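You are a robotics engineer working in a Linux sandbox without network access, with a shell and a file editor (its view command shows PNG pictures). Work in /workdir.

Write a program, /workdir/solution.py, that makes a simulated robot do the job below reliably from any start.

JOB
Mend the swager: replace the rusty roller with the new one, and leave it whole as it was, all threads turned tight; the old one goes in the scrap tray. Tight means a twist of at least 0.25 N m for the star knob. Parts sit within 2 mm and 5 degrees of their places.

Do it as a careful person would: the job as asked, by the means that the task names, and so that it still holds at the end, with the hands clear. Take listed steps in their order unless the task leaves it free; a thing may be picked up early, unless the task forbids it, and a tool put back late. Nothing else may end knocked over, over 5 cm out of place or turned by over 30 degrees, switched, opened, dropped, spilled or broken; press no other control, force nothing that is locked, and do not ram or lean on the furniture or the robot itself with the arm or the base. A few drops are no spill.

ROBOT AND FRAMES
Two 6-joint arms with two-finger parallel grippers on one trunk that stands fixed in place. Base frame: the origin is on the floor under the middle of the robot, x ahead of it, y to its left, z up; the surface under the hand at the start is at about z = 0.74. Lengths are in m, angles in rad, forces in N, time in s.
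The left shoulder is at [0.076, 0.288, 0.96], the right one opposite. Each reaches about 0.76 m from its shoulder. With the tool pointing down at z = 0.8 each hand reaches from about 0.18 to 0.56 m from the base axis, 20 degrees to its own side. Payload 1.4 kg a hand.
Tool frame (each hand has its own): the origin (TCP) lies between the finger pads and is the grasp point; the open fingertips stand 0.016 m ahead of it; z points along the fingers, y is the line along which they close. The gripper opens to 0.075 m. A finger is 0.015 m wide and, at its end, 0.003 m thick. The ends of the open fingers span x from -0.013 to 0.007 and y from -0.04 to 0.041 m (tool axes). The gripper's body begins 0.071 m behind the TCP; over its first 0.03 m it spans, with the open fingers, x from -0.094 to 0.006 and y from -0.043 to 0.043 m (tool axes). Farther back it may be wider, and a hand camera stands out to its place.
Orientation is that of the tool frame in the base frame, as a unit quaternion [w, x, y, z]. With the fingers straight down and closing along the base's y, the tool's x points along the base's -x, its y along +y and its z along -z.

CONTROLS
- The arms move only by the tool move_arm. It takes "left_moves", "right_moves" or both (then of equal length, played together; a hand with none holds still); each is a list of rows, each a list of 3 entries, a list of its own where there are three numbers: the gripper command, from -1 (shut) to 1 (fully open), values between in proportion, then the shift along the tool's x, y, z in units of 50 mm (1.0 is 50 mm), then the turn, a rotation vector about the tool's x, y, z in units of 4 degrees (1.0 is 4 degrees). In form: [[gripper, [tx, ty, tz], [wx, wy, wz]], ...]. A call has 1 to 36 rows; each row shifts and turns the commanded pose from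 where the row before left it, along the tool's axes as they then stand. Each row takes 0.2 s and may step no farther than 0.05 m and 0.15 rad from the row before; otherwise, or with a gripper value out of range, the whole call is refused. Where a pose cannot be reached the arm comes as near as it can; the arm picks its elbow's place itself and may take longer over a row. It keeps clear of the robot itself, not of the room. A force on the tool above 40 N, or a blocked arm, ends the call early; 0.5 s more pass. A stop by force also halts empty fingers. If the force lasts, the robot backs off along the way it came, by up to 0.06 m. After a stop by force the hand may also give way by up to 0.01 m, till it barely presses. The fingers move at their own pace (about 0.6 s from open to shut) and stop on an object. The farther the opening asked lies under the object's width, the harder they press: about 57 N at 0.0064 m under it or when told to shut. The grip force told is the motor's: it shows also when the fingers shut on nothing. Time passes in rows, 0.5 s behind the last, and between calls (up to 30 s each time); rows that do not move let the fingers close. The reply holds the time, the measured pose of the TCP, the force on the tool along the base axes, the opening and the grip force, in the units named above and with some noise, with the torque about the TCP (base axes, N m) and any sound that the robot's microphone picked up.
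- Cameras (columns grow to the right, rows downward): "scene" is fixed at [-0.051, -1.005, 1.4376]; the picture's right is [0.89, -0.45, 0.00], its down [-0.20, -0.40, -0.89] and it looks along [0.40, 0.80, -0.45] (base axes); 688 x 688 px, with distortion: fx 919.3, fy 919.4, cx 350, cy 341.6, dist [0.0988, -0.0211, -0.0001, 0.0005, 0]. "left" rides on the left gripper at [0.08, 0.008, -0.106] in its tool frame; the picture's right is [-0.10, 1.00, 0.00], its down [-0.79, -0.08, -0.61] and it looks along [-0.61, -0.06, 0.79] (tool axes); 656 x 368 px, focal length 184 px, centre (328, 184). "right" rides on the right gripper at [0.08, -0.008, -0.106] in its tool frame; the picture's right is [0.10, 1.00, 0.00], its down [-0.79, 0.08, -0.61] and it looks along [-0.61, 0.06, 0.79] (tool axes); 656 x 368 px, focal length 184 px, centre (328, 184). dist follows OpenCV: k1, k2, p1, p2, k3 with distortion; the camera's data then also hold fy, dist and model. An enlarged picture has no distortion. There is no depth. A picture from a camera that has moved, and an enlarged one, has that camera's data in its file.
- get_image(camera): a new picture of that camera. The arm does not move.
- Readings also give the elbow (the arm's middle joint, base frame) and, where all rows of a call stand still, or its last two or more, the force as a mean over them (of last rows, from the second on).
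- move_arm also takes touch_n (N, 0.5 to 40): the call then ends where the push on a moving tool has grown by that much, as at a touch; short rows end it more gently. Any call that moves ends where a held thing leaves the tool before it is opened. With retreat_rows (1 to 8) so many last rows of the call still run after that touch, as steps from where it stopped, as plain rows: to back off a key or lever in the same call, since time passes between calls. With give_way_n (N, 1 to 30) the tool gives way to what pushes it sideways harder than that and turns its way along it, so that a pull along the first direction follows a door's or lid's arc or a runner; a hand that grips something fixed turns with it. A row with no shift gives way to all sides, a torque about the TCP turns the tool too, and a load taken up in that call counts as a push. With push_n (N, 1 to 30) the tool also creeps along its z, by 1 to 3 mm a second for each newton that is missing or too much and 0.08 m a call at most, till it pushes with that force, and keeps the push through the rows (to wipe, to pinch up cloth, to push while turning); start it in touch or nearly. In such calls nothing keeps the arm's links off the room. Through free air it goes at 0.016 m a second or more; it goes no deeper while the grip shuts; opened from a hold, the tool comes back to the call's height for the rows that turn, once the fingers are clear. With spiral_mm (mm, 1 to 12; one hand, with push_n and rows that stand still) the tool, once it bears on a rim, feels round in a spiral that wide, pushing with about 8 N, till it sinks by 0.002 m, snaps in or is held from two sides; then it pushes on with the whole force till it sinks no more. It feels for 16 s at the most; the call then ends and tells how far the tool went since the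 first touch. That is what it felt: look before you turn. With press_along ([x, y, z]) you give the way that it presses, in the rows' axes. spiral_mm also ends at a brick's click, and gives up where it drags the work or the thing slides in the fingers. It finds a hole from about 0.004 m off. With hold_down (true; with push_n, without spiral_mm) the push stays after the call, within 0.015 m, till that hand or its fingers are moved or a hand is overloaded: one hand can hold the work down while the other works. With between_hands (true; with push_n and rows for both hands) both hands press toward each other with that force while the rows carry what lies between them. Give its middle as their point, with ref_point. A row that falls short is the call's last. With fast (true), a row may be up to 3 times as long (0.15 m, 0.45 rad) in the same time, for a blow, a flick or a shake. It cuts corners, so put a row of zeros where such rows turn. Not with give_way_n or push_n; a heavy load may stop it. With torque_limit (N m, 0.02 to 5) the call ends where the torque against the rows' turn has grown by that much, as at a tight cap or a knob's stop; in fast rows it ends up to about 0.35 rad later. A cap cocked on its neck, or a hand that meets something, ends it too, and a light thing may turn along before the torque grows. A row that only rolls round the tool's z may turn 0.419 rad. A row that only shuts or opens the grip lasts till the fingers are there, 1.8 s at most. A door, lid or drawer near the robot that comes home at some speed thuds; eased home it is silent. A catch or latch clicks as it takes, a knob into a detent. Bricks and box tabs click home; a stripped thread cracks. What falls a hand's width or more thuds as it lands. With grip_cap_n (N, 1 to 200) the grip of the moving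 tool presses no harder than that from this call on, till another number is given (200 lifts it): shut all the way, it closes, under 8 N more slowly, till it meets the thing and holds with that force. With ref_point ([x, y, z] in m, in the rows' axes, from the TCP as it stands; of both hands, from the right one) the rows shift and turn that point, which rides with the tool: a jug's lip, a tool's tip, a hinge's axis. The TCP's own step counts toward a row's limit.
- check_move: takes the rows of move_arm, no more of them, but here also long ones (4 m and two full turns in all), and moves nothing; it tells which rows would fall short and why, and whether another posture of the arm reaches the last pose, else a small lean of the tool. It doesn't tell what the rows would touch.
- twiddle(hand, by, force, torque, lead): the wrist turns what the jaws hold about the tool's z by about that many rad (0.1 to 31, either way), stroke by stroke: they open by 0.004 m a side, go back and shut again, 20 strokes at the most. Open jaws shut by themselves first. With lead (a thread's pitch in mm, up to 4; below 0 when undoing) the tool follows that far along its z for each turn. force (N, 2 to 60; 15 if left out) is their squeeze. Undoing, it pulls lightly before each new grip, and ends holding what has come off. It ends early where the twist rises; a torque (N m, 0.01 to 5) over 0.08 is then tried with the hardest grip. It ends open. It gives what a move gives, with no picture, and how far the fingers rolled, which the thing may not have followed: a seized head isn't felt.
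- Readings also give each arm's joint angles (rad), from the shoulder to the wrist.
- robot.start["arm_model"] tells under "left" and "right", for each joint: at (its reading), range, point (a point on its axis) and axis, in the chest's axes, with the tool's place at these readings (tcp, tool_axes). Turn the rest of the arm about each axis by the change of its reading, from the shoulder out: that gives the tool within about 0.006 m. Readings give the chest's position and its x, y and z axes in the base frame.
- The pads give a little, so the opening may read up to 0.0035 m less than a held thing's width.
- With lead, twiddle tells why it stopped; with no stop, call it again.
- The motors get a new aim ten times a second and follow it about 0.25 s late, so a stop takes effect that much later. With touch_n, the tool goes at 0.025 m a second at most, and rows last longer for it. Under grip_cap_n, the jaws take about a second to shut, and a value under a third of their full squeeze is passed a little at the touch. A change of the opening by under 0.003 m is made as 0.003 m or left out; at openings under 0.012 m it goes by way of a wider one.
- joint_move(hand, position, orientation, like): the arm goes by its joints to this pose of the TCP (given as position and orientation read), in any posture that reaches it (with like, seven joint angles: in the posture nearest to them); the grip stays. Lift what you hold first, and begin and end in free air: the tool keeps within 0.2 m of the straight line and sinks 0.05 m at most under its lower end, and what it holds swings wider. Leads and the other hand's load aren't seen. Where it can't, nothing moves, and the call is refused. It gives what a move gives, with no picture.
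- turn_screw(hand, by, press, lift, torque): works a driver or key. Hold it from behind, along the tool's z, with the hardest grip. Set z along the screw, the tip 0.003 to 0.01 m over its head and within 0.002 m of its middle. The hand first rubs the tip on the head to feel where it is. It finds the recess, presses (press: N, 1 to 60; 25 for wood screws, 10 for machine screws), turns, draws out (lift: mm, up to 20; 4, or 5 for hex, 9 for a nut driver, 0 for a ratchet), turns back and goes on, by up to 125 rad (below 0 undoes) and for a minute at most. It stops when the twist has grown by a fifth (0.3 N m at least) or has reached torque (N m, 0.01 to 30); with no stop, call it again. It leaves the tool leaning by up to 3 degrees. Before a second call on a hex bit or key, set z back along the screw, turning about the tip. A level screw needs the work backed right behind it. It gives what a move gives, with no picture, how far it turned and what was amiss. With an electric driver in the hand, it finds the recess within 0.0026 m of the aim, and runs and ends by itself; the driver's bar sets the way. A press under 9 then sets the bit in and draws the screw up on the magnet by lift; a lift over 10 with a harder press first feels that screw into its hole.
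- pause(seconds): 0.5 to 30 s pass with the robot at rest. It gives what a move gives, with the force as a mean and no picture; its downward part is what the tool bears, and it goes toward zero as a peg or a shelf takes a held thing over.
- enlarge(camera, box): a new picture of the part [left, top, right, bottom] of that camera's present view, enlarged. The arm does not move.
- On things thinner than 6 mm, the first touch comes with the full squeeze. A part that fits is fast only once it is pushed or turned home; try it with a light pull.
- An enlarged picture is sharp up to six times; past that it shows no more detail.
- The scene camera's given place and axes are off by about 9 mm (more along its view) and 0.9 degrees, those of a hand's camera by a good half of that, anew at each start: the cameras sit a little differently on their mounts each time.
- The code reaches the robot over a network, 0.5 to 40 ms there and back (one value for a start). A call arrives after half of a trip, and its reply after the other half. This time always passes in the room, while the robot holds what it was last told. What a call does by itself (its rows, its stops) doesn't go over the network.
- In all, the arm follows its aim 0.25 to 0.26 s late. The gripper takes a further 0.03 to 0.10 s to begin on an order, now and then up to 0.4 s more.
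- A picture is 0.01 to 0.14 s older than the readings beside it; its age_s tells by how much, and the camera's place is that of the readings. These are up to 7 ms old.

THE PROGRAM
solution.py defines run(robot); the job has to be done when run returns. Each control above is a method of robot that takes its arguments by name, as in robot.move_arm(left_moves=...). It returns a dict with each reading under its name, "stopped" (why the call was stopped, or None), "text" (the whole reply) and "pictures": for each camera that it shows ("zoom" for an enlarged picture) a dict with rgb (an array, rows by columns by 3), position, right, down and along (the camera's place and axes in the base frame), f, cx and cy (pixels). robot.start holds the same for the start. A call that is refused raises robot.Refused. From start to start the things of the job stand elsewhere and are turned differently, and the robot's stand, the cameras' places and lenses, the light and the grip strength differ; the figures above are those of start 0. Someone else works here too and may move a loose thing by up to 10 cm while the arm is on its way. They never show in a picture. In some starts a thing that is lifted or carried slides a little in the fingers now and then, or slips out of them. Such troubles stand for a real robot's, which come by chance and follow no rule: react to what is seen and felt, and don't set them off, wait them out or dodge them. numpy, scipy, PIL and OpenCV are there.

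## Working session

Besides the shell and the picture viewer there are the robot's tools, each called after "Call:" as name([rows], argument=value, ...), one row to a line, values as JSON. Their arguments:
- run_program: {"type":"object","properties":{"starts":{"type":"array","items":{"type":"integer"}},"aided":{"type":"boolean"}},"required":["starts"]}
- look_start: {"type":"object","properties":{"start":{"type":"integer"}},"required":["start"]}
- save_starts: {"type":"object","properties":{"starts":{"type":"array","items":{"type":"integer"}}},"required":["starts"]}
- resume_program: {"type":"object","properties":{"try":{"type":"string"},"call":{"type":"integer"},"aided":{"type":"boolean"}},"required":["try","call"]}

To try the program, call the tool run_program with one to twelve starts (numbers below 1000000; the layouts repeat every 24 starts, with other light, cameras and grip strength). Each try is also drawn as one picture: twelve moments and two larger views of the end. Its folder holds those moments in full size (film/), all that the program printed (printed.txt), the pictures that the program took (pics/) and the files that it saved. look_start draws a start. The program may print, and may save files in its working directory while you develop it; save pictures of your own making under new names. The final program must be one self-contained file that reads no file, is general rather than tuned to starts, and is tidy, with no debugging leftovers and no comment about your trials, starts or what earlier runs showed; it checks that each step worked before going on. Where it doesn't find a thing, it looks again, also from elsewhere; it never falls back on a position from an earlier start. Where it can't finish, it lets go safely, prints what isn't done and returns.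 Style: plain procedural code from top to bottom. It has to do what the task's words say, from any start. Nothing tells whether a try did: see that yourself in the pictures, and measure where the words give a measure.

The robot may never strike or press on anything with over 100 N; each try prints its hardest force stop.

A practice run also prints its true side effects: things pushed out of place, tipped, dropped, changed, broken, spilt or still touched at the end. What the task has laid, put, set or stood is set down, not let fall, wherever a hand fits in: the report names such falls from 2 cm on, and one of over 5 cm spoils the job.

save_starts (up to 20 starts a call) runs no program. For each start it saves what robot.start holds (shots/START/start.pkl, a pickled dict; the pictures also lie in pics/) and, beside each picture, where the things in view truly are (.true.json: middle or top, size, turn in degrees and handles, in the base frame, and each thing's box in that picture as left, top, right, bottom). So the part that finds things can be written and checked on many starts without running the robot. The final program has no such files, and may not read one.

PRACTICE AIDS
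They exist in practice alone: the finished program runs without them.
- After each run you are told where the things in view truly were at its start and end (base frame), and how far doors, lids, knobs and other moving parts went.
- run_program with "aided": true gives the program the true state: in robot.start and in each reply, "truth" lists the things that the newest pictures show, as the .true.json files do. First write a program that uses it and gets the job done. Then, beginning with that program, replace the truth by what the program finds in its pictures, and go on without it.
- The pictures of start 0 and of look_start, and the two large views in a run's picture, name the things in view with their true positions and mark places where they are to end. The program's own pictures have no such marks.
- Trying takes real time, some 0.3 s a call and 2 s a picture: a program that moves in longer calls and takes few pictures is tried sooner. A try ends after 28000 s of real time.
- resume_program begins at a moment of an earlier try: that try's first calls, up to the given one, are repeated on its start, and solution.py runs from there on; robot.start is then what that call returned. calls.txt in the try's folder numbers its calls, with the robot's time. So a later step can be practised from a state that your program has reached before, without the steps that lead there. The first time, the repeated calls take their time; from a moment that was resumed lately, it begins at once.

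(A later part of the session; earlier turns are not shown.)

```bash
cd /workdir && cat src/30_arm.py src/35_plan.py
```

```text
# ---------------------------------------------------------------- the arms

# An arm's errors: the pose of the robot's base (6), joint offsets (6), each joint's give under
# the hand's weight (6), and a remainder (6) that holds only near the posture last seen.
ERROR_SPREAD = np.array([0.05, 0.05, 0.004, 0.002, 0.002, 0.05] + [0.035] * 6
                        + [0.001, 0.04, 0.04, 0.1, 0.1, 0.001] + [0.001] * 3 + [0.003] * 3)


def camera_pose(picture):
    return pose(picture["position"], squared_up(np.c_[picture["right"], picture["down"], picture["along"]]))


def read_pose(reply, side):
    w, *v = reply[side + "_orientation"]
    axes = turn(np.array(v) / np.linalg.norm(v) * 2 * np.arctan2(np.linalg.norm(v), w))
    return pose(reply[side + "_position"], axes)


def new_arm(robot, side):
    model, chest = robot.start["arm_model"][side], np.array(robot.start["chest position"])
    axes = np.array(model["axis"])[JOINTS]
    picture = robot.start["pictures"][side]
    mount = inverse(read_pose(robot.start, side)) @ camera_pose(picture)
    arm = {"robot": robot, "side": side, "sign": 1 if side == "left" else -1,
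           "zero": np.array(model["at"])[JOINTS], "range": np.array(model["range"])[JOINTS],
           "points": np.array(model["point"])[JOINTS] + chest,
           "axes": axes / np.linalg.norm(axes, axis=1)[:, None],
           "tool": pose(model["tcp"] + chest, squared_up(np.array(model["tool_axes"]).T)),
           "lens": {"f": picture["f"], "centre": np.array([picture["cx"], picture["cy"]]),
                    "size": np.array(picture["rgb"].shape[1::-1])},
           "mount": mount,
           "errors": np.zeros(24), "doubt": np.diag(ERROR_SPREAD ** 2), "seen at": None,
           "opening": FULL_OPENING, "held": None, "grasp": None}
    arm["errors"][2] = -BENCH_HEIGHT
    take_readings(arm, robot.start)
    arm["aim"] = arm["joints"]
    return arm


def chain(arm, joints):
    """The tool's pose in the robot's frame at these joint angles, and its Jacobian."""
    rotation, shift, points, axes = np.eye(3), np.zeros(3), [], []
    for point, axis, angle in zip(arm["points"], arm["axes"], joints - arm["zero"]):
        points.append(rotation @ point + shift)
        axes.append(rotation @ axis)
        rotation = rotation @ turn(axis * angle)
        shift = points[-1] - rotation @ point
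    tool = pose(shift, rotation) @ arm["tool"]
    return tool, np.hstack([np.cross(axes, tool[:3, 3] - points), axes]).T


def weight_levers(arm, joints):
    tool, jacobian = chain(arm, joints)
    return jacobian[2] + np.cross(jacobian[3:].T, tool[:3, :3] @ [-0.04, 0, -0.1])[:, 2]


def robot_frame(arm):
    return twist(arm["errors"][:6])


def true_chain(arm, joints):
    """The tool's true pose in the swager's frame at these joint readings, and its Jacobian."""
    errors, base = arm["errors"], robot_frame(arm)
    tool, jacobian = chain(arm, joints + errors[6:12] + errors[12:18] * weight_levers(arm, joints))
    return moved(base @ tool, errors[18:]), np.kron(np.eye(2), base[:3, :3]) @ jacobian


def joints_for(arm, target, seed, model=true_chain, steps=20):
    """The joint readings at which the tool has this pose; None if there are none."""
    joints = np.array(seed, float)
    for _ in range(steps):
        tool, jacobian = model(arm, joints)
        miss = gap(tool, target)
        if np.abs(miss).max() < 2e-5:
            return joints
        step = np.linalg.solve(jacobian.T @ jacobian + 1e-6 * np.eye(6), jacobian.T @ miss)
        joints = np.clip(joints + step / max(1, np.abs(step).max() / 0.4), *arm["range"].T)
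    return None


def take_readings(arm, reply):
    side = arm["side"]
    joints = np.array(reply[side + "_joint angles"])[JOINTS]
    finer = joints_for(arm, read_pose(reply, side), joints, chain)
    arm["joints"] = joints if finer is None else finer
    arm["width"] = reply[side + "_width"]
    arm["force"] = np.array(reply[side + "_ft_force"])
    arm["torque"] = np.array(reply[side + "_ft_torque"])


def tool_pose(arm):
    return true_chain(arm, arm["joints"])[0]


def learn_errors(arm, tool, weight):
    """Kalman update of the arm's errors from a measured tool pose with this information matrix."""
    joints = arm["joints"]
    if arm["seen at"] is not None:
        kept = np.exp(-0.01 - np.linalg.norm(joints - arm["seen at"]) / 0.6)
        fade = np.r_[np.ones(18), np.full(6, kept)]
        arm["errors"] = arm["errors"] * fade
        arm["doubt"] = arm["doubt"] * np.outer(fade, fade) + np.diag((1 - fade ** 2) * ERROR_SPREAD ** 2)
    before, firmness = arm["errors"].copy(), np.linalg.inv(arm["doubt"])
    for _ in range(4):
        expected, jacobian = true_chain(arm, joints)
        by_base = np.eye(6)
        by_base[:3, 3:] = np.cross(np.eye(3), expected[:3, 3] - arm["errors"][:3]).T
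        slope = np.hstack([by_base, jacobian, jacobian * weight_levers(arm, joints), np.eye(6)])
        total = firmness + slope.T @ weight @ slope
        pull = slope.T @ weight @ gap(expected, tool) + firmness @ (before - arm["errors"])
        arm["errors"] = arm["errors"] + np.linalg.solve(total, pull)
    arm["doubt"], arm["seen at"] = np.linalg.inv(total), joints


def hand_pose(tip, yaw, tilt):
    """The tool's pose with the fingertips at tip, leaning forward by tilt along the heading yaw."""
    axes = turn([0, 0, yaw]) @ turn([0, -tilt, 0]) @ np.diag([-1.0, 1.0, -1.0])
    return pose(tip - axes @ FINGERTIP, axes)


def hand_angles(tool):
    """The fingertips' place, the yaw and the tilt of a tool pose."""
    return apply(tool, FINGERTIP), heading(tool[:3, 1]) - np.pi / 2, np.arctan2(-tool[2, 0], -tool[2, 2])


def bearing(arm, place):
    """The heading from the arm's shoulder to a place."""
    return heading(place - apply(robot_frame(arm), arm["points"][0]))


def still(arm, count=1):
    return [[2 * arm["opening"] / FULL_OPENING - 1, [0, 0, 0], [0, 0, 0]]] * count


def send(arm, rows, **options):
    """Plays rows; returns why they were stopped, if they were."""
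    for first in range(0, len(rows), 36):
        reply = arm["robot"].move_arm(**{arm["side"] + "_moves": rows[first:first + 36]}, **options)
        take_readings(arm, reply)
        if reply["stopped"] or "push_n" in options:
            arm["aim"] = arm["joints"]
        if arm["held"] and arm["width"] < PARTS[arm["held"]]["width"] / 2:
            name, arm["held"] = arm["held"], None
            things[name] = tool_pose(arm) @ arm["grasp"]
            raise Astray("the %s slipped out of the fingers" % name)
        if reply["stopped"]:
            return reply["stopped"]
    return None


def follow(arm, path, **options):
    """Leads the aim through true poses. In contact the tool stays behind its aim and presses."""
    rows, joints = [], arm["aim"]
    for target in path:
        following = joints_for(arm, target, joints)
        if following is None:
            if target is path[-1]:
                raise Trouble("a pose is out of reach")
            continue
        whole = gap(chain(arm, joints)[0], chain(arm, following)[0])
        count = int(max(np.linalg.norm(whole[:3]) / 0.045, np.linalg.norm(whole[3:]) / 0.145)) + 1
        tools = [chain(arm, between)[0] for between in np.linspace(joints, following, count + 1)]
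        for before, after in zip(tools, tools[1:]):
            step = gap(np.eye(4), inverse(before) @ after)
            rows.append([still(arm)[0][0], (step[:3] / 0.05).tolist(), (step[3:] / np.radians(4)).tolist()])
        joints = following
    arm["aim"] = joints
    return send(arm, rows + still(arm), **options)


def aimed_pose(arm):
    return true_chain(arm, arm["aim"])[0]


def line(start, end, stride):
    """Evenly spaced poses that take the fingertips along a straight line."""
    tip = pose(FINGERTIP)
    change = gap(start @ tip, end @ tip)
    count = int(max(np.linalg.norm(change[:3]) / stride, np.linalg.norm(change[3:]) / 0.11)) + 1
    return [moved(start @ tip, change * (k + 1) / count) @ inverse(tip) for k in range(count)]


def go(arm, target, stride=0.02, **options):
    return follow(arm, line(aimed_pose(arm), target, stride), **options)


def settle(arm, target, tolerance=0.001, tries=4):
    """Corrects the soft joints' lag in free air until the tool stands at the target."""
    for attempt in range(tries):
        miss = gap(tool_pose(arm) @ pose(FINGERTIP), target @ pose(FINGERTIP))
        if np.linalg.norm(miss * [1, 1, 0.5, 0.05, 0.05, 0.05]) < tolerance:
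            break
        arm["aim"] = arm["joints"]
        go(arm, moved(tool_pose(arm), gap(tool_pose(arm), target) * (1.0 if attempt < 2 else 0.7)))
    arm["aim"] = arm["joints"]


def set_fingers(arm, opening):
    arm["opening"] = float(np.clip(opening, 0, FULL_OPENING))
    send(arm, still(arm, 1))


# ---------------------------------------------------------------- planning

CELL = 0.0025
MAP_ORIGIN = np.array([-0.7, -0.9])
MAP_SIZE = np.array([480, 720])
STAND = np.array(box((-0.3, 0.172), (-0.44, 0.44), [0.86]))
TILTS = np.arange(0.2, 0.95, 0.1)
STROKE = 2 * np.pi / 3


def corners_of(name, place):
    return apply(place, np.vstack([piece["corners"] for piece in SHAPES[name]]))


def fill(shape, step):
    """Points all over and throughout a shape."""
    points = []
    for piece in shape:
        low, high = piece["corners"].min(0), piece["corners"].max(0)
        grid = np.array(box(*[np.linspace(a, b, int((b - a) / step) + 2) for a, b in zip(low, high)]))
        inside = (grid @ piece["planes"][:, :3].T + piece["planes"][:, 3] < 1e-6).all(1)
        points += [grid[inside], piece["corners"]]
    return np.vstack(points)


FILLED = {name: fill(shape, 0.007) for name, shape in SHAPES.items()}
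HAND_BODY = fill([solid(box((12, -98), (-60, 60), (-67, -100)), "black"),
                  solid(box((0, 80), (-16, 16), (-110, -140)), "black"),
                  solid(box((72, 116), (-30, 30), (-100, -145)), "black")], 0.01)


def hand_points(opening):
    apart = np.array([0, opening / 2, 0])
    return np.vstack([FILLED["finger+"] + apart, FILLED["finger-"] - apart, HAND_BODY])


def cells(points):
    return np.clip(((points[:, :2] - MAP_ORIGIN) / CELL).astype(np.int32), 0, MAP_SIZE - 1)


def height_map(margin, without=()):
    """The height of whatever stands at each spot of the bench or within the margin of it."""
    blocks = [apply(place, piece["corners"]) for name, place in things.items() if name not in without
              for piece in SHAPES[name]]
    blocks.append(apply(robot_frame(arms["left"]), STAND))
    heights = np.zeros(MAP_SIZE[::-1], np.float32)
    for corners in sorted(blocks, key=lambda corners: corners[:, 2].max()):
        cv2.fillConvexPoly(heights, cv2.convexHull(cells(corners)), float(corners[:, 2].max()))
    width = 2 * int(margin / CELL) + 1
    return cv2.dilate(heights, cv2.getStructuringElement(cv2.MORPH_ELLIPSE, (width, width)))


def headroom(heights, points):
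    """How far the lowest of these points stays above what lies under it."""
    columns, rows = cells(points).T
    return (points[:, 2] - heights[rows, columns]).min()


def strain(arm, tool):
    """How awkward a pose is for the arm: a nearly stretched elbow trembles. Infinite if out of reach."""
    target = inverse(robot_frame(arm)) @ tool
    swing = heading(target[:3, 3] - arm["points"][0])
    roll = wrapped(hand_angles(target)[1] - swing)
    seed = [-swing, 0.5, 1.4, 0.9, np.pi / 2, roll]
    joints = joints_for(arm, target, seed, chain, 8) if abs(roll) < 1.85 else None
    if joints is None or joints[2] < 0.6 or np.abs(joints - arm["range"].T).min() < 0.1:
        return np.inf
    return 4 * max(0, 1.2 - joints[2]) ** 2 + max(0, joints[2] - 2.2) ** 2 + 0.12 * roll ** 2


def grasp_at(name, tilt):
    """A part's pose in the tool's frame when it is held with this tilt of the hand."""
    return inverse(hand_pose(PARTS[name]["grip"], 0, tilt))


def opening_for(name):
    return PARTS[name]["width"] + 0.016


def headings(name, place):
    """The headings from which a part at this place looks the same."""
    period = PARTS[name]["period"] or np.pi / 12
    return wrapped(heading(place[:, 0]) + np.arange(0, 2 * np.pi - 0.01, period))


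def on_post(place):
    x, y, z = place[:3, 3]
    return z > 0.03 and abs(y) < 0.1 and np.hypot(x, wrapped(y, POST_SPACING)) < 0.005


def clear_height(name, place):
    """How far a part has to rise from a place to come free."""
    return max(PARTS[name]["entry"] - place[2, 3], 0) + 0.01 if on_post(place) else 0.02


def best_pose(arm, name, grasp, place, maps):
    """The cost and the tool pose of the easiest way to hold a part at a place with this grasp."""
    points, best = hand_points(opening_for(name)), (np.inf, None)
    for yaw in headings(name, place):
        tool = yawed(place[:3, 3], yaw) @ inverse(grasp)
        if abs(wrapped(yaw - bearing(arm, place[:3, 3]))) > 1.8:
            continue
        touching = [headroom(heights, apply(tool, points)) < -0.001 for heights in maps]
        if not touching[0]:
            cost = 0.5 * touching[1] + 0.25 * touching[2] + strain(arm, raised(tool, clear_height(name, place)))
            if cost < best[0] and strain(arm, tool) < np.inf:
                best = cost, tool
    if name == "knob" and on_post(place):
        ends = [yawed([0, 0, 0.125], bearing(arm, np.zeros(3)) + way * STROKE / 2) for way in (1, -1)]
        return best[0] + sum(strain(arm, end @ inverse(grasp)) for end in ends), best[1]
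    return best


def maps_for(name, *others):
    return [height_map(margin, (name,) + others) for margin in (0.003, 0.008, 0.016)]


def plan(name, source, goal=None):
    """The cost, arm and tool pose of the easiest way to take a part so that it can go to a goal."""
    here, there = maps_for(name), maps_for(name, "tray")
    best = np.inf, None, None
    for tilt in sorted(TILTS, key=lambda tilt: abs(tilt - 0.4)):
        for side in arms:
            grasp, cost = grasp_at(name, tilt), 3 * (tilt - 0.35) ** 2 + 0.3 * (side == "right")
            if cost < best[0]:
                taking, tool = best_pose(arms[side], name, grasp, source, here)
                cost += taking
            if cost < best[0] and goal is not None:
                cost += best_pose(arms[side], name, grasp, goal, there)[0]
            if cost < best[0]:
                best = cost, arms[side], tool
    return best


def parking_places(arm, name, goal):
    """Free places on the bench in front of the leaflet.

    The rollers only change hands and go near their goal; other parts leave that room free.
    """
    free = cv2.distanceTransform((height_map(0, (name,)) == 0).astype(np.uint8), cv2.DIST_L2, 5) * CELL
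    rated = []
    for spot in np.array(box(np.arange(-0.2, 0.021, 0.02), np.arange(-0.48, 0.481, 0.02), [0])):
        sideways = abs(spot[1] - robot_frame(arm)[1, 3])
        for offset in (0, -0.5, 0.5, -1, 1, -1.5, 1.5) if name == "bar" else (0,):
            place = yawed(spot, bearing(arm, spot) + offset)
            points = apply(place, FILLED[name][::3])
            columns, rows = cells(points).T
            room = free[rows, columns].min()
            if room > 0.026 and -0.225 < points[:, 0].min() and points[:, 0].max() < 0.06 and (
                    np.abs(points[:, 1]).max() < 0.5 and sideways < 0.47):
                rating = np.linalg.norm(spot - goal[:3, 3]) if "roller" in name else -sideways
                rated.append((rating + 3 * max(0, 0.04 - room) + 0.02 * abs(offset), len(rated), place))
    return [place for _, _, place in sorted(rated)]


def parking_pose(arm, name, grasp, goal, refused=()):
    """A tool pose that stands a part on the bench where it can be fetched for its goal."""
    maps, places = maps_for(name), parking_places(arm, name, goal)
    for limit in (0.25, 1.5):
        for place in places:
            if all(np.linalg.norm(place[:2, 3] - spot[:2]) > 0.06 for spot in refused):
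                cost, tool = best_pose(arm, name, grasp, place, maps)
                if cost < limit and plan(name, tool @ grasp, goal)[1]:
                    return tool
    raise Trouble("there is no room on the bench for the " + name)


def travel(arm, target):
    """Takes the hand to a pose in free air, arching over whatever stands in the way."""
    start = aimed_pose(arm)
    ends = np.array([np.r_[tip, wrapped(yaw), tilt] for tip, yaw, tilt in map(hand_angles, (start, target))])
    count = int(max(np.linalg.norm(ends[1, :3] - ends[0, :3]) / 0.03, np.abs(ends[1, 3:] - ends[0, 3:]).max() / 0.12)) + 2
    path = [hand_pose(stage[:3], *stage[3:]) for stage in np.linspace(*ends, count)]
    points = hand_points(arm["width"])
    if arm["held"]:
        points = np.vstack([points, apply(arm["grasp"], FILLED[arm["held"]])])
    heights = height_map(0.015)
    lifts = np.array([max(0.012 - headroom(heights, apply(tool, points)), 0) for tool in path])
    lifts = np.minimum(np.maximum.accumulate(lifts), np.maximum.accumulate(lifts[::-1])[::-1])
    lifts = np.maximum(lifts, np.maximum(np.r_[lifts[1:], 0], np.r_[0, lifts[:-1]]))
    path = [raised(tool, lift) for tool, lift in zip(path, lifts)]
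    if follow(arm, line(start, path[0], 0.02) + path[1:] + line(path[-1], target, 0.015)):
        raise Trouble("the %s hand met something on its way" % arm["side"])
```

```bash
cd /workdir && cat src/40_vision.py
```

```text
# ---------------------------------------------------------------- seeing

def project(view, points):
    return points[..., :2] / points[..., 2:] * view["f"] + view["centre"]


def rays(view, pixels):
    return np.c_[(pixels - view["centre"]) / view["f"], np.ones(len(pixels))]


def solids_in(view):
    return [(name, piece, place) for name, place in view["poses"].items() for piece in SHAPES[name]]


def cast(solids, directions):
    """For each ray from the camera: the depth and the index (or -1) of the first solid it meets."""
    depth, first = np.full(len(directions), np.inf), np.full(len(directions), -1)
    lengths = (directions ** 2).sum(1)
    for index, (_, piece, place) in enumerate(solids):
        middle = apply(place, piece["middle"])
        near = np.nonzero(middle @ middle - (directions @ middle) ** 2 / lengths < piece["radius"] ** 2)[0]
        normals = piece["planes"][:, :3] @ place[:3, :3].T
        slant = directions[near] @ normals.T + 1e-12
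        crossing = (normals @ place[:3, 3] - piece["planes"][:, 3]) / slant
        enter = np.where(slant < 0, crossing, -np.inf).max(1)
        hit = (enter < np.where(slant > 0, crossing, np.inf).min(1)) & (enter > 0) & (enter < depth[near])
        depth[near[hit]], first[near[hit]] = enter[hit], index
    return depth, first


def sketch(view, step):
    """A coarse drawing of the expected view: its pixels, and the name and colour seen at each."""
    height, width = view["rgb"].shape[:2]
    pixels = np.dstack(np.meshgrid(np.arange(step // 2, width, step), np.arange(step // 2, height, step)))
    solids = solids_in(view)
    first = cast(solids, rays(view, pixels.reshape(-1, 2)))[1].reshape(pixels.shape[:2])
    return (pixels, np.array([name for name, _, _ in solids] + [""])[first],
            np.array([piece["colour"] for _, piece, _ in solids] + [0])[first])


def on_level(view, pixels, height):
    """Where the rays through these pixels meet a level plane."""
    directions = rays(view, pixels) @ view["eye"][:3, :3].T
    reach = (height - view["eye"][2, 3]) / np.minimum(directions[:, 2], -1e-3)
    return view["eye"][:3, 3] + directions * reach[:, None]


def likeness(features, colour):
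    """How well pixels fit a colour, from 0 to 1."""
    inside = np.minimum(features - RANGES[colour, :, 0], RANGES[colour, :, 1] - features)
    return np.clip(inside / 0.1 + 0.5, 0, 1).min(-1)


def balance(view):
    """Expresses the picture's colours relative to the bare bench in it."""
    smooth = cv2.GaussianBlur(view["rgb"].astype(np.float32), (0, 0), 0.8)
    pixels, names, _ = sketch(view, 8)
    samples = smooth[pixels[..., 1], pixels[..., 0]].reshape(-1, 3)
    grey = (np.ptp(samples, axis=1) < 0.25 * samples.max(1)) & (samples.max(1) > 30)
    near = np.linalg.norm(on_level(view, pixels.reshape(-1, 2), 0) - view["eye"][:3, 3], axis=1) < 0.45
    bench = grey & near & (names.ravel() == "")
    view["smooth"] = smooth / np.median(samples[bench if bench.sum() > 40 else grey], axis=0)
    red, green, blue = cv2.split(view["smooth"] + np.float32(0.04))
    view["features"] = np.dstack([np.log(red / green), np.log(green / blue),
                                  np.maximum(red, np.maximum(green, blue))])


def expect(view, arm):
    """Fills in where the camera should see each thing."""
    tool = inverse(arm["mount"])
    view["eye"] = tool_pose(arm) @ arm["mount"]
    view["poses"] = {name: inverse(view["eye"]) @ place for name, place in things.items()}
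    view["poses"].update({"finger+": tool @ pose([0, arm["width"] / 2, 0]), "palm": tool,
                          "finger-": tool @ pose([0, -arm["width"] / 2, 0])})
    if arm["held"]:
        view["poses"][arm["held"]] = tool @ arm["grasp"]


def photograph(arm, points=None, margin=12):
    """A picture from the hand's camera, enlarged to take in the given points."""
    size = arm["lens"]["size"]
    if points is None:
        picture = arm["robot"].get_image(camera=arm["side"])["pictures"][arm["side"]]
    else:
        ahead = apply(inverse(tool_pose(arm) @ arm["mount"]), points)
        ahead[:, 2] = np.maximum(ahead[:, 2], 0.02)
        pixels = project(arm["lens"], ahead)
        low, high = np.clip(pixels.min(0) - margin, 0, size), np.clip(pixels.max(0) + margin, 0, size)
        span = size * np.clip(((high - low) / size).max(), 0.2, 0.99)
        corner = np.clip((low + high - span) / 2, 0, size - span)
        frame = [int(value) for value in np.r_[corner, corner + span]]
        picture = arm["robot"].enlarge(camera=arm["side"], box=frame)["pictures"]["zoom"]
    view = {"rgb": picture["rgb"], "f": picture["f"], "centre": np.array([picture["cx"], picture["cy"]]) - 0.5}
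    expect(view, arm)
    balance(view)
    return view


def outline(view, names):
    """Points along the visible outlines of these things, with outward normals and colours."""
    solids, size, found = solids_in(view), np.array(view["rgb"].shape[1::-1]), [np.zeros((0, 6))]
    for index, (name, piece, place) in enumerate(solids):
        if name not in names or HUES[piece["colour"]] == "steel":
            continue
        facing = piece["sides"] @ inverse(place)[:, 3] > 0
        ends = apply(place, piece["corners"])[piece["edges"][facing[:, 0] != facing[:, 1]]]
        ends = ends[(ends[:, :, 2] > 0.02).all(1)]
        lengths = np.linalg.norm(project(view, ends[:, 1]) - project(view, ends[:, 0]), axis=1)
        along = np.arange(2, lengths.sum(), 4.0)
        edge = np.searchsorted(np.cumsum(lengths), along)
        share = ((np.cumsum(lengths)[edge] - along) / lengths[edge])[:, None]
        first, second = ends[edge, 0], ends[edge, 1]
        share = share * second[:, 2:] / (share * second[:, 2:] + (1 - share) * first[:, 2:])
        across = np.cross(first, second)
        across *= -np.sign(across @ apply(place, piece["middle"]))[:, None]
        normals = across[:, :2] / np.linalg.norm(across[:, :2], axis=1)[:, None]
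        found.append(np.c_[share * first + (1 - share) * second, normals, np.full(len(edge), index)])
    found = np.vstack(found)
    pixels = project(view, found[:, :3])
    found = found[((pixels > 4) & (pixels < size - 5)).all(1)]
    pixels, normals, index = project(view, found[:, :3]), found[:, 3:5], found[:, 5].astype(int)
    colours = np.array([piece["colour"] for _, piece, _ in solids] + [0])
    inner = cast(solids, rays(view, pixels - 0.4 * normals))[1]
    depth, outer = cast(solids, rays(view, pixels + 2.0 * normals))
    seen = (inner == index) & (depth > found[:, 2] - 0.004) & (colours[inner] != colours[outer])
    return {"points": found[seen, :3], "pixels": pixels[seen], "normals": normals[seen],
            "names": np.array([name for name, _, _ in solids])[index[seen]],
            "inner": colours[inner[seen]], "outer": colours[outer[seen]]}


def find_edges(view, marks, reach):
    """For each outline point: the offset along its normal to the likeliest edge, and a rating."""
    offsets = np.arange(-reach - 4, reach + 5)
    spots = (marks["pixels"][:, None] + offsets[:, None] * marks["normals"][:, None]).astype(np.float32)
    profile = cv2.remap(view["smooth"], spots, None, cv2.INTER_CUBIC, borderMode=cv2.BORDER_REPLICATE)
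    features = cv2.remap(view["features"], spots, None, cv2.INTER_NEAREST, borderMode=cv2.BORDER_REPLICATE)
    inner, outer = (likeness(features, marks[side][:, None]) for side in ("inner", "outer"))
    slope = np.linalg.norm(profile[:, 5:-2] - profile[:, 3:-4], axis=2)
    slope = np.c_[np.linalg.norm(profile[:, 4] - profile[:, 2], axis=1), slope]
    before, here, after = slope[:, :-2], slope[:, 1:-1], slope[:, 2:]
    within = (inner[:, 1:-7] + inner[:, 2:-6]) / 2
    beyond = (inner[:, 6:-2] + inner[:, 7:-1]) / 2
    backdrop = (outer[:, 6:-2] + outer[:, 7:-1]) / 2
    change = within - beyond * (1 - 0.7 * backdrop)
    rating = ((here >= before) & (here > after)) * np.clip(change, 0, 1) * (0.5 + 0.5 * backdrop)
    rating = rating * here / (here + 0.12)
    best = (rating * np.exp(-(offsets[4:-4] / reach) ** 2)).argmax(1)
    before, here, after, rating = (values[np.arange(len(best)), best] for values in (before, here, after, rating))
    fraction = 0.5 * (before - after) / np.minimum(before - 2 * here + after, -1e-6)
    return offsets[4 + best] + np.clip(fraction, -0.5, 0.5), rating


def fit(view, groups, reaches=(10, 6, 4, 3, 2)):
    """Moves things in the view until their outlines lie on the picture's edges.

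    Each group is (names, spread): its things move together, in the axes of the first of them,
    by about the spread (three shifts and three turns). Returns, for each name, the share of its
    outline that was found and that outline's length in points; and the information gained on
    the first group's pose.
    """
    names = {name for members, _ in groups for name in members}
    prior = 1 / np.concatenate([spread for _, spread in groups]) ** 2
    total = np.zeros(len(prior))
    for reach in reaches:
        marks = outline(view, names)
        if len(marks["points"]) < 8:
            return {name: (0.0, 0) for name in names}, np.zeros((6, 6))
        offsets, rating = find_edges(view, marks, reach)
        points, normals = marks["points"], marks["normals"]
        push = view["f"] / points[:, 2:] * np.c_[normals, -(normals * points[:, :2]).sum(1) / points[:, 2]]
        slope = []
        for members, _ in groups:
            frame = view["poses"][members[0]]
            both = np.c_[push @ frame[:3, :3], np.cross(points - frame[:3, 3], push) @ frame[:3, :3]]
            slope.append(both * np.isin(marks["names"], members)[:, None])
        slope, step = np.hstack(slope), np.zeros(len(prior))
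        for width in (0.6, 0.4, 0.25, 0.25, 0.25):
            weight = rating / (1 + ((offsets - slope @ step) / (width * reach)) ** 2)
            firmness = slope.T @ (slope * weight[:, None]) + np.diag(prior)
            step = np.linalg.solve(firmness, slope.T @ (weight * offsets) - prior * total)
        total += step
        for (members, _), six in zip(groups, step.reshape(-1, 6)):
            frame = view["poses"][members[0]]
            change = frame @ twist(six) @ inverse(frame)
            view["poses"].update({name: change @ view["poses"][name] for name in members})
    found = (rating > 0.1) & (np.abs(offsets - slope @ step) < 1.3)
    counts = {name: int((marks["names"] == name).sum()) for name in names}
    shares = {name: (found[marks["names"] == name].sum() / max(counts[name], 1), counts[name]) for name in names}
    return shares, np.linalg.inv(np.linalg.inv(firmness)[:6, :6]) - np.diag(prior[:6])


def slide_onto(view, names, span):
    """Shifts these things across the view, by up to span pixels, to where their colours are."""
    step = 6
    pixels, seen, colours = sketch(view, step)
    features, border, match = view["features"][pixels[..., 1], pixels[..., 0]], span // step + 1, 0
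    for colour in np.unique(colours[np.isin(seen, names)]):
        if HUES[colour] not in ("steel", "white"):
            wanted = np.isin(seen, names) & (colours == colour)
            picture = (likeness(features, colour) - 0.3) * (wanted | (colours != colour))
            picture = np.pad(picture, border).astype(np.float32)
            match = match + cv2.matchTemplate(picture, wanted.astype(np.float32), cv2.TM_CCORR)
    if np.ndim(match):
        shift = (np.array(np.unravel_index(match.argmax(), match.shape))[::-1] - border) * step
        depth = np.mean([apply(view["poses"][name], SHAPES[name][0]["middle"])[2] for name in names])
        change = pose(np.r_[shift * depth / view["f"], 0])
        view["poses"].update({name: change @ view["poses"][name] for name in names})


def overall(shares):
    return sum(share * count for share, count in shares.values()) / max(sum(n for _, n in shares.values()), 1)


def spread(across, up, tip, spin):
    """A spread for fit, from millimetres and degrees."""
    return np.r_[np.array([across, across, up]) / 1000, np.radians([tip, tip, spin])] + 1e-6


def patches(view, colour, smallest, unexplained=None):
    """The pixels of each patch of a colour, the largest first."""
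    mask = likeness(view["features"], HUES.index(colour)) > 0.5
    if unexplained is not None:
        mask &= unexplained
    mask = cv2.morphologyEx(mask.astype(np.uint8), cv2.MORPH_OPEN, np.ones((2, 2), np.uint8))
    _, labels, stats, _ = cv2.connectedComponentsWithStats(cv2.dilate(mask, np.ones((5, 5), np.uint8)))
    found = [np.argwhere((labels == k) & (mask > 0))[:, ::-1]
             for k in 1 + np.argsort(-stats[1:, cv2.CC_STAT_AREA])[:8]]
    return [pixels for pixels in found if len(pixels) >= smallest]


def long_axis(points):
    return heading(np.linalg.eigh(np.cov(points[:, :2].T))[1][:, 1])
```

```bash
cd /workdir && cat src/50_survey.py src/90_run.py dev/debug.py
```

```text
# ---------------------------------------------------------------- getting the bearings

# Hand poses (x, y, z, yaw, tilt) that overlook the bench; the first is where an idle hand waits.
LOOKOUTS = [(0.27, 0.40, 1.0, 0.0, 0.1), (0.30, 0.14, 1.0, -0.35, 0.3), (0.44, 0.30, 1.0, -0.6, 0.3),
            (0.44, 0.08, 0.99, -0.3, 0.5)]
COLOUR_OF = {name: HUES[shape[0]["colour"]] for name, shape in SHAPES.items()}


def seats(side):
    """Where the swager's parts sit when the rusty roller is on this side (+1 or -1)."""
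    y = side * POST_SPACING
    return {"black roller": pose([0, -y, 0.040]), "far collar": pose([0, -y, 0.064]),
            "rusty roller": pose([0, y, 0.040]), "collar": pose([0, y, 0.064]),
            "disc": pose([0, 0, 0.040]), "spacer": pose([0, 0, 0.083]),
            "bar": yawed([0, 0, 0.0978], np.pi / 2), "knob": pose([0, 0, 0.1078])}


def robot_pose(arm, x, y, z, yaw, tilt):
    """A hand pose given in the robot's frame, mirrored for the right arm."""
    return robot_frame(arm) @ hand_pose(np.array([x, arm["sign"] * y, z]), arm["sign"] * yaw, tilt)


def calibrate_camera(arm):
    """Finds the camera's place on the hand from its view of the fingers."""
    for x, y in ((0.27, 0.30), (0.28, 0.38), (0.27, 0.22)):
        go(arm, robot_pose(arm, x, y, 0.92, 0.1, -0.1), 0.04)
        view = photograph(arm, apply(tool_pose(arm), [[0, -0.06, -0.02], [0, 0.06, -0.02], [0, 0, 0.03]]), 20)
        slide_onto(view, GRIPPER[:2], 70)
        tips = [((name,), np.array([1e-6, 2e-4, 1e-6, 1e-6, 1e-6, 1e-6])) for name in GRIPPER[:2]]
        view["poses"]["palm"] = view["poses"]["finger+"] @ pose([0, -arm["width"] / 2, 0])
        shares, _ = fit(view, [(GRIPPER[::-1], spread(8, 8, 0.25, 0.25))] + tips, (24, 16, 10, 6, 4, 3, 2))
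        if min(shares[name][0] for name in GRIPPER[:2]) > 0.55:
            arm["mount"] = inverse(view["poses"]["palm"])
            return
    raise Trouble("the %s camera does not see its fingers" % arm["side"])


def sight_swager(arm, view, rough=False):
    """Measures the hand's true pose against the swager and corrects the arm's errors."""
    fixed = ["base"] + [name for name in mounted if name != "knob"]
    groups = [(fixed, spread(30, 30, 6, 6) if rough else spread(4, 4, 1.5, 1.5))]
    groups += [([name], spread(0.4, 0.15, 0.1, 0.3)) for name in fixed[1:]]
    if rough:
        slide_onto(view, ["base"] + list(mounted), 60)
    shares, firmness = fit(view, groups, (20, 14, 10, 6, 4, 3, 2) if rough else (10, 6, 4, 3, 2))
    if overall(shares) < 0.55 or sum(count for _, count in shares.values()) < 40:
        expect(view, arm)
        return not rough and sight_swager(arm, view, True)
    tool = inverse(view["poses"]["base"]) @ inverse(arm["mount"])
    lever = -np.eye(6)
    lever[:3, 3:] = np.cross(np.eye(3), tool[:3, 3]).T
    blur = np.diag(spread(0.15, 0.15, 0.05, 0.05) ** 2)
    weight = 0.3 * lever.T @ firmness @ lever
    learn_errors(arm, tool, np.linalg.solve(np.eye(6) + weight @ blur, weight))
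    expect(view, arm)
    return True


def swager_corners():
    return np.array(mirrored([(0.056, 0.04, 0.01), (0.03, 0.112, 0.01), (0.016, 0.096, 0.11), (0.02, 0.02, 0.135)]))


def find_swager(arm):
    """Finds the swager by its blue base and yellow bar, and ties the arm to the swager's frame."""
    for y, yaw in ((0.14, -0.35), (0.05, -0.6), (0.25, 0.0)):
        go(arm, robot_pose(arm, 0.29, y, 1.0, yaw, 0.3), 0.04)
        known = dict(things)
        things.clear()
        view = photograph(arm)
        things.update(known)
        blue = [on_level(view, pixels, 0.025).mean(0) for pixels in patches(view, "blue", 150)]
        for pixels in patches(view, "yellow", 150):
            bar = on_level(view, pixels, 0.105)
            yaw = wrapped(long_axis(bar) - np.pi / 2, np.pi)
            along = bar[:, :2] @ [-np.sin(yaw), np.cos(yaw)]
            middle = np.median(bar, axis=0) + np.array([-np.sin(yaw), np.cos(yaw), 0]) * (
                np.percentile(along, [1, 99]).mean() - np.median(along))
            if np.ptp(along) < 0.13 or not any(np.linalg.norm((middle - b)[:2]) < 0.09 for b in blue):
                continue
            before = arm["errors"].copy()
            arm["errors"][:6] = gap(np.eye(4), inverse(yawed(middle * [1, 1, 0], yaw)) @ twist(before[:6]))
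            close = photograph(arm, swager_corners(), 25)
            if sight_swager(arm, close, True):
                return close
            arm["errors"] = before
    raise Trouble("the swager was not found")


def coverage(view, name, colour):
    """The share of a thing's expected pixels that have this colour, and their number."""
    pixels, names, colours = sketch(view, 4)
    chosen = pixels[(names == name) & (colours != HUES.index("steel"))]
    fitting = likeness(view["features"][chosen[:, 1], chosen[:, 0]], HUES.index(colour))
    return fitting.sum() / max(len(chosen), 1), len(chosen)


def rest(arm):
    home = robot_pose(arm, *LOOKOUTS[0])
    if np.linalg.norm(gap(aimed_pose(arm), home)) > 0.05:
        travel(arm, home)


def give_room(arm):
    rest(arms["right" if arm["side"] == "left" else "left"])


def measure(view, name, leeway, span=0):
    """Fits one thing to the view; returns the share of its outline that was found."""
    if span:
        slide_onto(view, [name], span)
    share, count = fit(view, [([name], leeway)], (20, 14, 10, 6, 4, 3, 2))[0][name]
    return share * (count >= 12)


def look_at(arm, name, guess, doubt=0.01):
    """Looks closely at where a thing should be standing; notes its place if it is there."""
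    before, things[name] = things.get(name), guess
    view = photograph(arm, corners_of(name, guess), 12 + 1200 * doubt)
    period = np.pi if name == "tray" else PARTS[name]["period"]
    leeway = spread(1000 * doubt, 2, 0.7, 15 * (period > 0))
    span = int(1.5 * doubt * view["f"] / view["poses"][name][2, 3])
    results = []
    for yaw in (0, 0.35, -0.35) if name == "knob" else (0,):
        expect(view, arm)
        view["poses"][name] = view["poses"][name] @ yawed([0, 0, 0], yaw)
        share = measure(view, name, leeway, span)
        results.append((share * (coverage(view, name, COLOUR_OF[name])[0] > 0.4), yaw, view["poses"][name]))
    share, _, seen = max(results)
    seen = view["eye"] @ seen
    if share > 0.5 and abs(seen[2, 3] - guess[2, 3]) < 0.012:
        things[name] = yawed(seen[:3, 3], heading(seen[:, 0]))
        return True
    del things[name]
    if before is not None:
        things[name] = before
    return False


def guesses(view, name):
    """Places on the bench where patches of a thing's colour lie that nothing else accounts for."""
    _, names, colours = sketch(view, 2)
    known = ((colours == HUES.index(COLOUR_OF[name])) & (names != "")).astype(np.uint8)
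    known = cv2.dilate(cv2.resize(known, view["rgb"].shape[1::-1]), np.ones((7, 7), np.uint8))
    size = np.ptp(corners_of(name, np.eye(4)), axis=0)
    found = []
    for pixels in patches(view, COLOUR_OF[name], 20, known == 0):
        points = on_level(view, pixels, size[2] / 2)
        (x, y), sides, angle = cv2.minAreaRect(points[:, :2].astype(np.float32))
        yaw = np.radians(angle + 90 * (sides[1] > sides[0]))
        if -0.28 < x < 0.35 and abs(y) < 0.62 and 0.35 * size[0] < max(sides) < 1.5 * size[0] + 3 * size[2]:
            found.append((abs(np.log(max(sides) / size[0])), len(found), yawed([x, y, 0], yaw)))
    return [place for _, _, place in sorted(found)[:3]]


def search(name):
    """Looks for a loose thing from one lookout after another."""
    last = things.pop(name, pose([0, -1 if name == "tray" else 1, 0]))
    for lookout in LOOKOUTS:
        for side in ("left", "right") if last[1, 3] > 0 else ("right", "left"):
            arm = arms[side]
            give_room(arm)
            travel(arm, robot_pose(arm, *lookout))
            if any(look_at(arm, name, guess, 0.025) for guess in guesses(photograph(arm), name)):
                return
    raise Trouble("the %s was not found" % name)


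def get_bearings(robot):
    """Calibrates both hands and finds the swager, its rusty roller, the new roller and the tray."""
    for side in ("left", "right"):
        arms[side] = new_arm(robot, side)
    mounted.update(seats(1))
    things.update(mounted, base=np.eye(4))
    for arm in arms.values():
        tool = tool_pose(arm)
        go(arm, raised(tool, 0.27 - tool[2, 3]), 0.04)
        calibrate_camera(arm)
    rust = {1: 0.0, -1: 0.0}
    for arm in (arms["right"], arms["left"]):
        view = find_swager(arm)
        rust[1] += np.prod(coverage(view, "rusty roller", "rust"))
        rust[-1] += np.prod(coverage(view, "black roller", "rust"))
        go(arm, robot_pose(arm, *LOOKOUTS[0]), 0.04)
    mounted.update(seats(max(rust, key=rust.get)))
    things.update(mounted)
    search("tray")
    search("new roller")


# ---------------------------------------------------------------- the job

def goal_of(name):
    if name == "rusty roller":
        return raised(things["tray"], 0.004)
    return memory["seats"]["rusty roller" if name == "new roller" else name]


def take_off(name):
    park(pick(name, None), goal_of(name))


def deliver(name):
    if plan(name, things[name], goal_of(name))[0] > 1.5:
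        take_off(name)
    arm = pick(name, goal_of(name))
    if name == "rusty roller":
        scrap(arm)
    else:
        mount(arm, goal_of(name))


memory = {}
STEPS = [(take_off, name) for name in ("knob", "bar", "collar", "spacer", "disc")] + [
    (deliver, name) for name in ("rusty roller", "new roller", "disc", "spacer", "collar", "bar", "knob")]


def run(robot):
    if 'RESUME' in globals():
        restore(robot)
    else:
        get_bearings(robot)
        memory["seats"] = dict(mounted)
        memory["step"] = 0
    while memory["step"] < len(STEPS):
        step, name = STEPS[memory["step"]]
        mark(step.__name__ + ' ' + name)
        step(name)
        memory["step"] += 1
    for arm in arms.values():
        rest(arm)

# ======== development only
import pickle, time, traceback
np.set_printoptions(precision=2, suppress=True, linewidth=200)
DBG = dict(n=0, p=0, truth={}, S=None, clock=0, sight=[], views=[], marks={}, calls=[])
def mmdeg(six): return np.r_[six[:3]*1000, np.degrees(six[3:])].round(2)
class Spy:
    def __init__(s, r): s.r=r; s.start=r.start; s.Refused=r.Refused; s.note(r.start)
    def note(s, rep):
        for t in rep.get('truth', []):
            if 'centre' in t:
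                n=t['name']
                if n=='bronze collar' and DBG['S'] is not None and abs(t['centre'][1]-DBG['S'][1]+.078)<.004 and abs(t['centre'][0]-DBG['S'][0])<.004: continue
                DBG['truth'][n]=t
                if n=='black roller' and DBG['S'] is None: DBG['S']=np.array(t['centre'])+[0,.078,-.052]
    def __getattr__(s, k):
        f=getattr(s.r,k)
        def g(**kw):
            rep=f(**kw); DBG['calls'].append((k,kw,{a:b for a,b in rep.items() if a not in ('pictures','truth')})); DBG['n']+=1; DBG['p']+=k in ('get_image','enlarge'); s.note(rep); DBG['clock']=rep.get('clock',DBG['clock']); DBG['last']=rep
            extra=[l for l in rep['text'].split('\n') if not l.startswith(('left','right','chest','clock')) and 'times; it has' not in l]
            if rep['stopped'] or (extra and k not in ('get_image','enlarge')): log('  !',k,{a:b for a,b in kw.items() if 'moves' not in a},rep['stopped'],extra)
            return rep
        return g
def log(*a): print(f"[{DBG['n']} {DBG['clock']:.0f}s]",*a)
TN={'knob':'star knob','bar':'bridge bar','disc':'beading disc','spacer':'ring spacer','collar':'bronze collar','tray':'scrap tray'}
def truth(name):
    t=DBG['truth'].get(TN.get(name,name))
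    return None if t is None or DBG['S'] is None else ((np.array(t['centre'])-DBG['S'])*1000).round(1).tolist()+[t['yaw'],t['tilt']]
_fit=fit
def fit(view, groups, *a, **k):
    p0={n:p.copy() for n,p in view['poses'].items()}
    res=_fit(view, groups, *a, **k); n0=groups[0][0][0]
    if DBG.get('verbose',1)>1: log('   fit',n0,mmdeg(gap(np.eye(4),inverse(p0[n0])@view['poses'][n0])),'f%.0f'%view['f'],' '.join(f"{n.replace(' ','_')}:{s:.2f}/{c}" for n,(s,c) in res[0].items() if c))
    DBG['views'].append(dict(n=DBG['n'],p=view.get('p',DBG['p']),rgb=view['rgb'],f=view['f'],centre=view['centre'],eye=view['eye'],before=p0,poses=dict(view['poses']),groups=groups,truth={n:truth(n) for n in SHAPES}))
    return res
_photo=photograph
def photograph(arm,*a,**k):
    view=_photo(arm,*a,**k); view['p']=DBG['p']
    DBG['views'].append(dict(n=DBG['n'],p=DBG['p'],rgb=None,f=view['f'],centre=view['centre'],eye=view['eye'],before=dict(view['poses']),poses=dict(view['poses']),groups=None,side=arm['side'],truth={n:truth(n) for n in SHAPES}))
    return view
_learn=learn_errors
def learn_errors(arm, tool, weight):
    e=gap(tool_pose(arm),tool); _learn(arm,tool,weight)
    DBG['sight'].append(dict(side=arm['side'],joints=arm['joints'].copy(),tool=tool,weight=weight,held=arm['held'],n=DBG['n']))
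    if DBG.get('verbose',1): log('   sight',arm['side'],'innov',mmdeg(e),'left',mmdeg(gap(tool_pose(arm),tool)))
STATE=('things','mounted','memory')
def snapshot():
    return pickle.dumps(dict(arms={h:{k:v for k,v in a.items() if k!='robot'} for h,a in arms.items()},S=DBG['S'],n=DBG['n'],truth=DBG['truth'],**{k:globals()[k] for k in STATE if k in globals()}))
def mark(tag):
    DBG['marks'][DBG['n']]=(tag,snapshot()); log('==',tag)
def restore(robot):
    import base64,zlib
    d=pickle.loads(zlib.decompress(base64.b64decode(RESUME))); DBG['S']=d['S']; DBG['n']=d['n']; DBG['truth']={**d.get('truth',{}),**DBG['truth']}
    for h,a in d['arms'].items(): arms[h]=dict(a,robot=robot)
    for k in STATE:
        if k in d: globals()[k].clear(); globals()[k].update(d[k])
def st(arm,tag):
    tip,yaw,tilt=hand_angles(tool_pose(arm))
    log(tag,'tip',(tip*1000).round(1),'yaw %.1f tilt %.1f'%(np.degrees(wrapped(yaw)),np.degrees(tilt)),'w %.1f'%(arm['width']*1000),'F',arm['force'],'T',arm['torque'])
_run=run
def run(robot):
    t=time.time()
    try: _run(Spy(robot))
    except Exception: traceback.print_exc(file=__import__('sys').stdout)
    imgs={}
    for v in DBG['views']: imgs[v['n']]=v.pop('rgb')
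    pickle.dump(dict(views=DBG['views'],sight=DBG['sight'],S=DBG['S'],things=things,mounted=mounted,marks=DBG['marks'],calls=DBG['calls'],state=snapshot()),open('dbg.pkl','wb'))
    log('real time',round(time.time()-t))
MID={'knob':14.2,'bar':5,'collar':16.5,'spacer':7,'disc':21.5,'rusty roller':12,'new roller':12,'tray':12}
def vs(name,P):
    t=truth(name); c=apply(P,[0,0,MID[name]/1000])*1000
    return f"{name} est {c.round(1)} tilt {np.degrees(P[2,:2]).round(1)} yaw {np.degrees(heading(P[:,0])):.0f}"+('' if t is None else f" true {t} err {(c-t[:3]).round(1)}")
def wrap(fn,after):
    f=globals()[fn]
    def g(*a,**k):
        r=f(*a,**k); after(r,*a); return r
    globals()[fn]=g
def lastfit():
    return DBG.get('shares')
_fit2=fit
def fit(view,groups,*a,**k):
    r=_fit2(view,groups,*a,**k); DBG['shares']=' '.join(f"{n[:5]}:{s:.2f}/{c}" for n,(s,c) in r[0].items() if c); return r
wrap('look_at',lambda r,arm,name,*a: log('look_at',r,lastfit(),vs(name,things.get(name,a[0]))))
wrap('look_at_held',lambda r,arm: log('held',r,lastfit(),vs(arm['held'],held_pose(arm))))
wrap('line_up',lambda r,arm,seat: log('lined',vs(arm['held'],held_pose(arm))))
wrap('slide_down',lambda r,arm,seat: log('slid',r,'lag %.1f'%(1000*(tool_pose(arm)[2,3]-aimed_pose(arm)[2,3])),vs(arm['held'],held_pose(arm))))
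wrap('approach',lambda arm,*a: st(arm,'approached '+arm['side']))
wrap('take_hold',lambda r,arm,*a: st(arm,'hold'))
wrap('feel_for_hole',lambda r,arm,*a: st(arm,'felt'))
```

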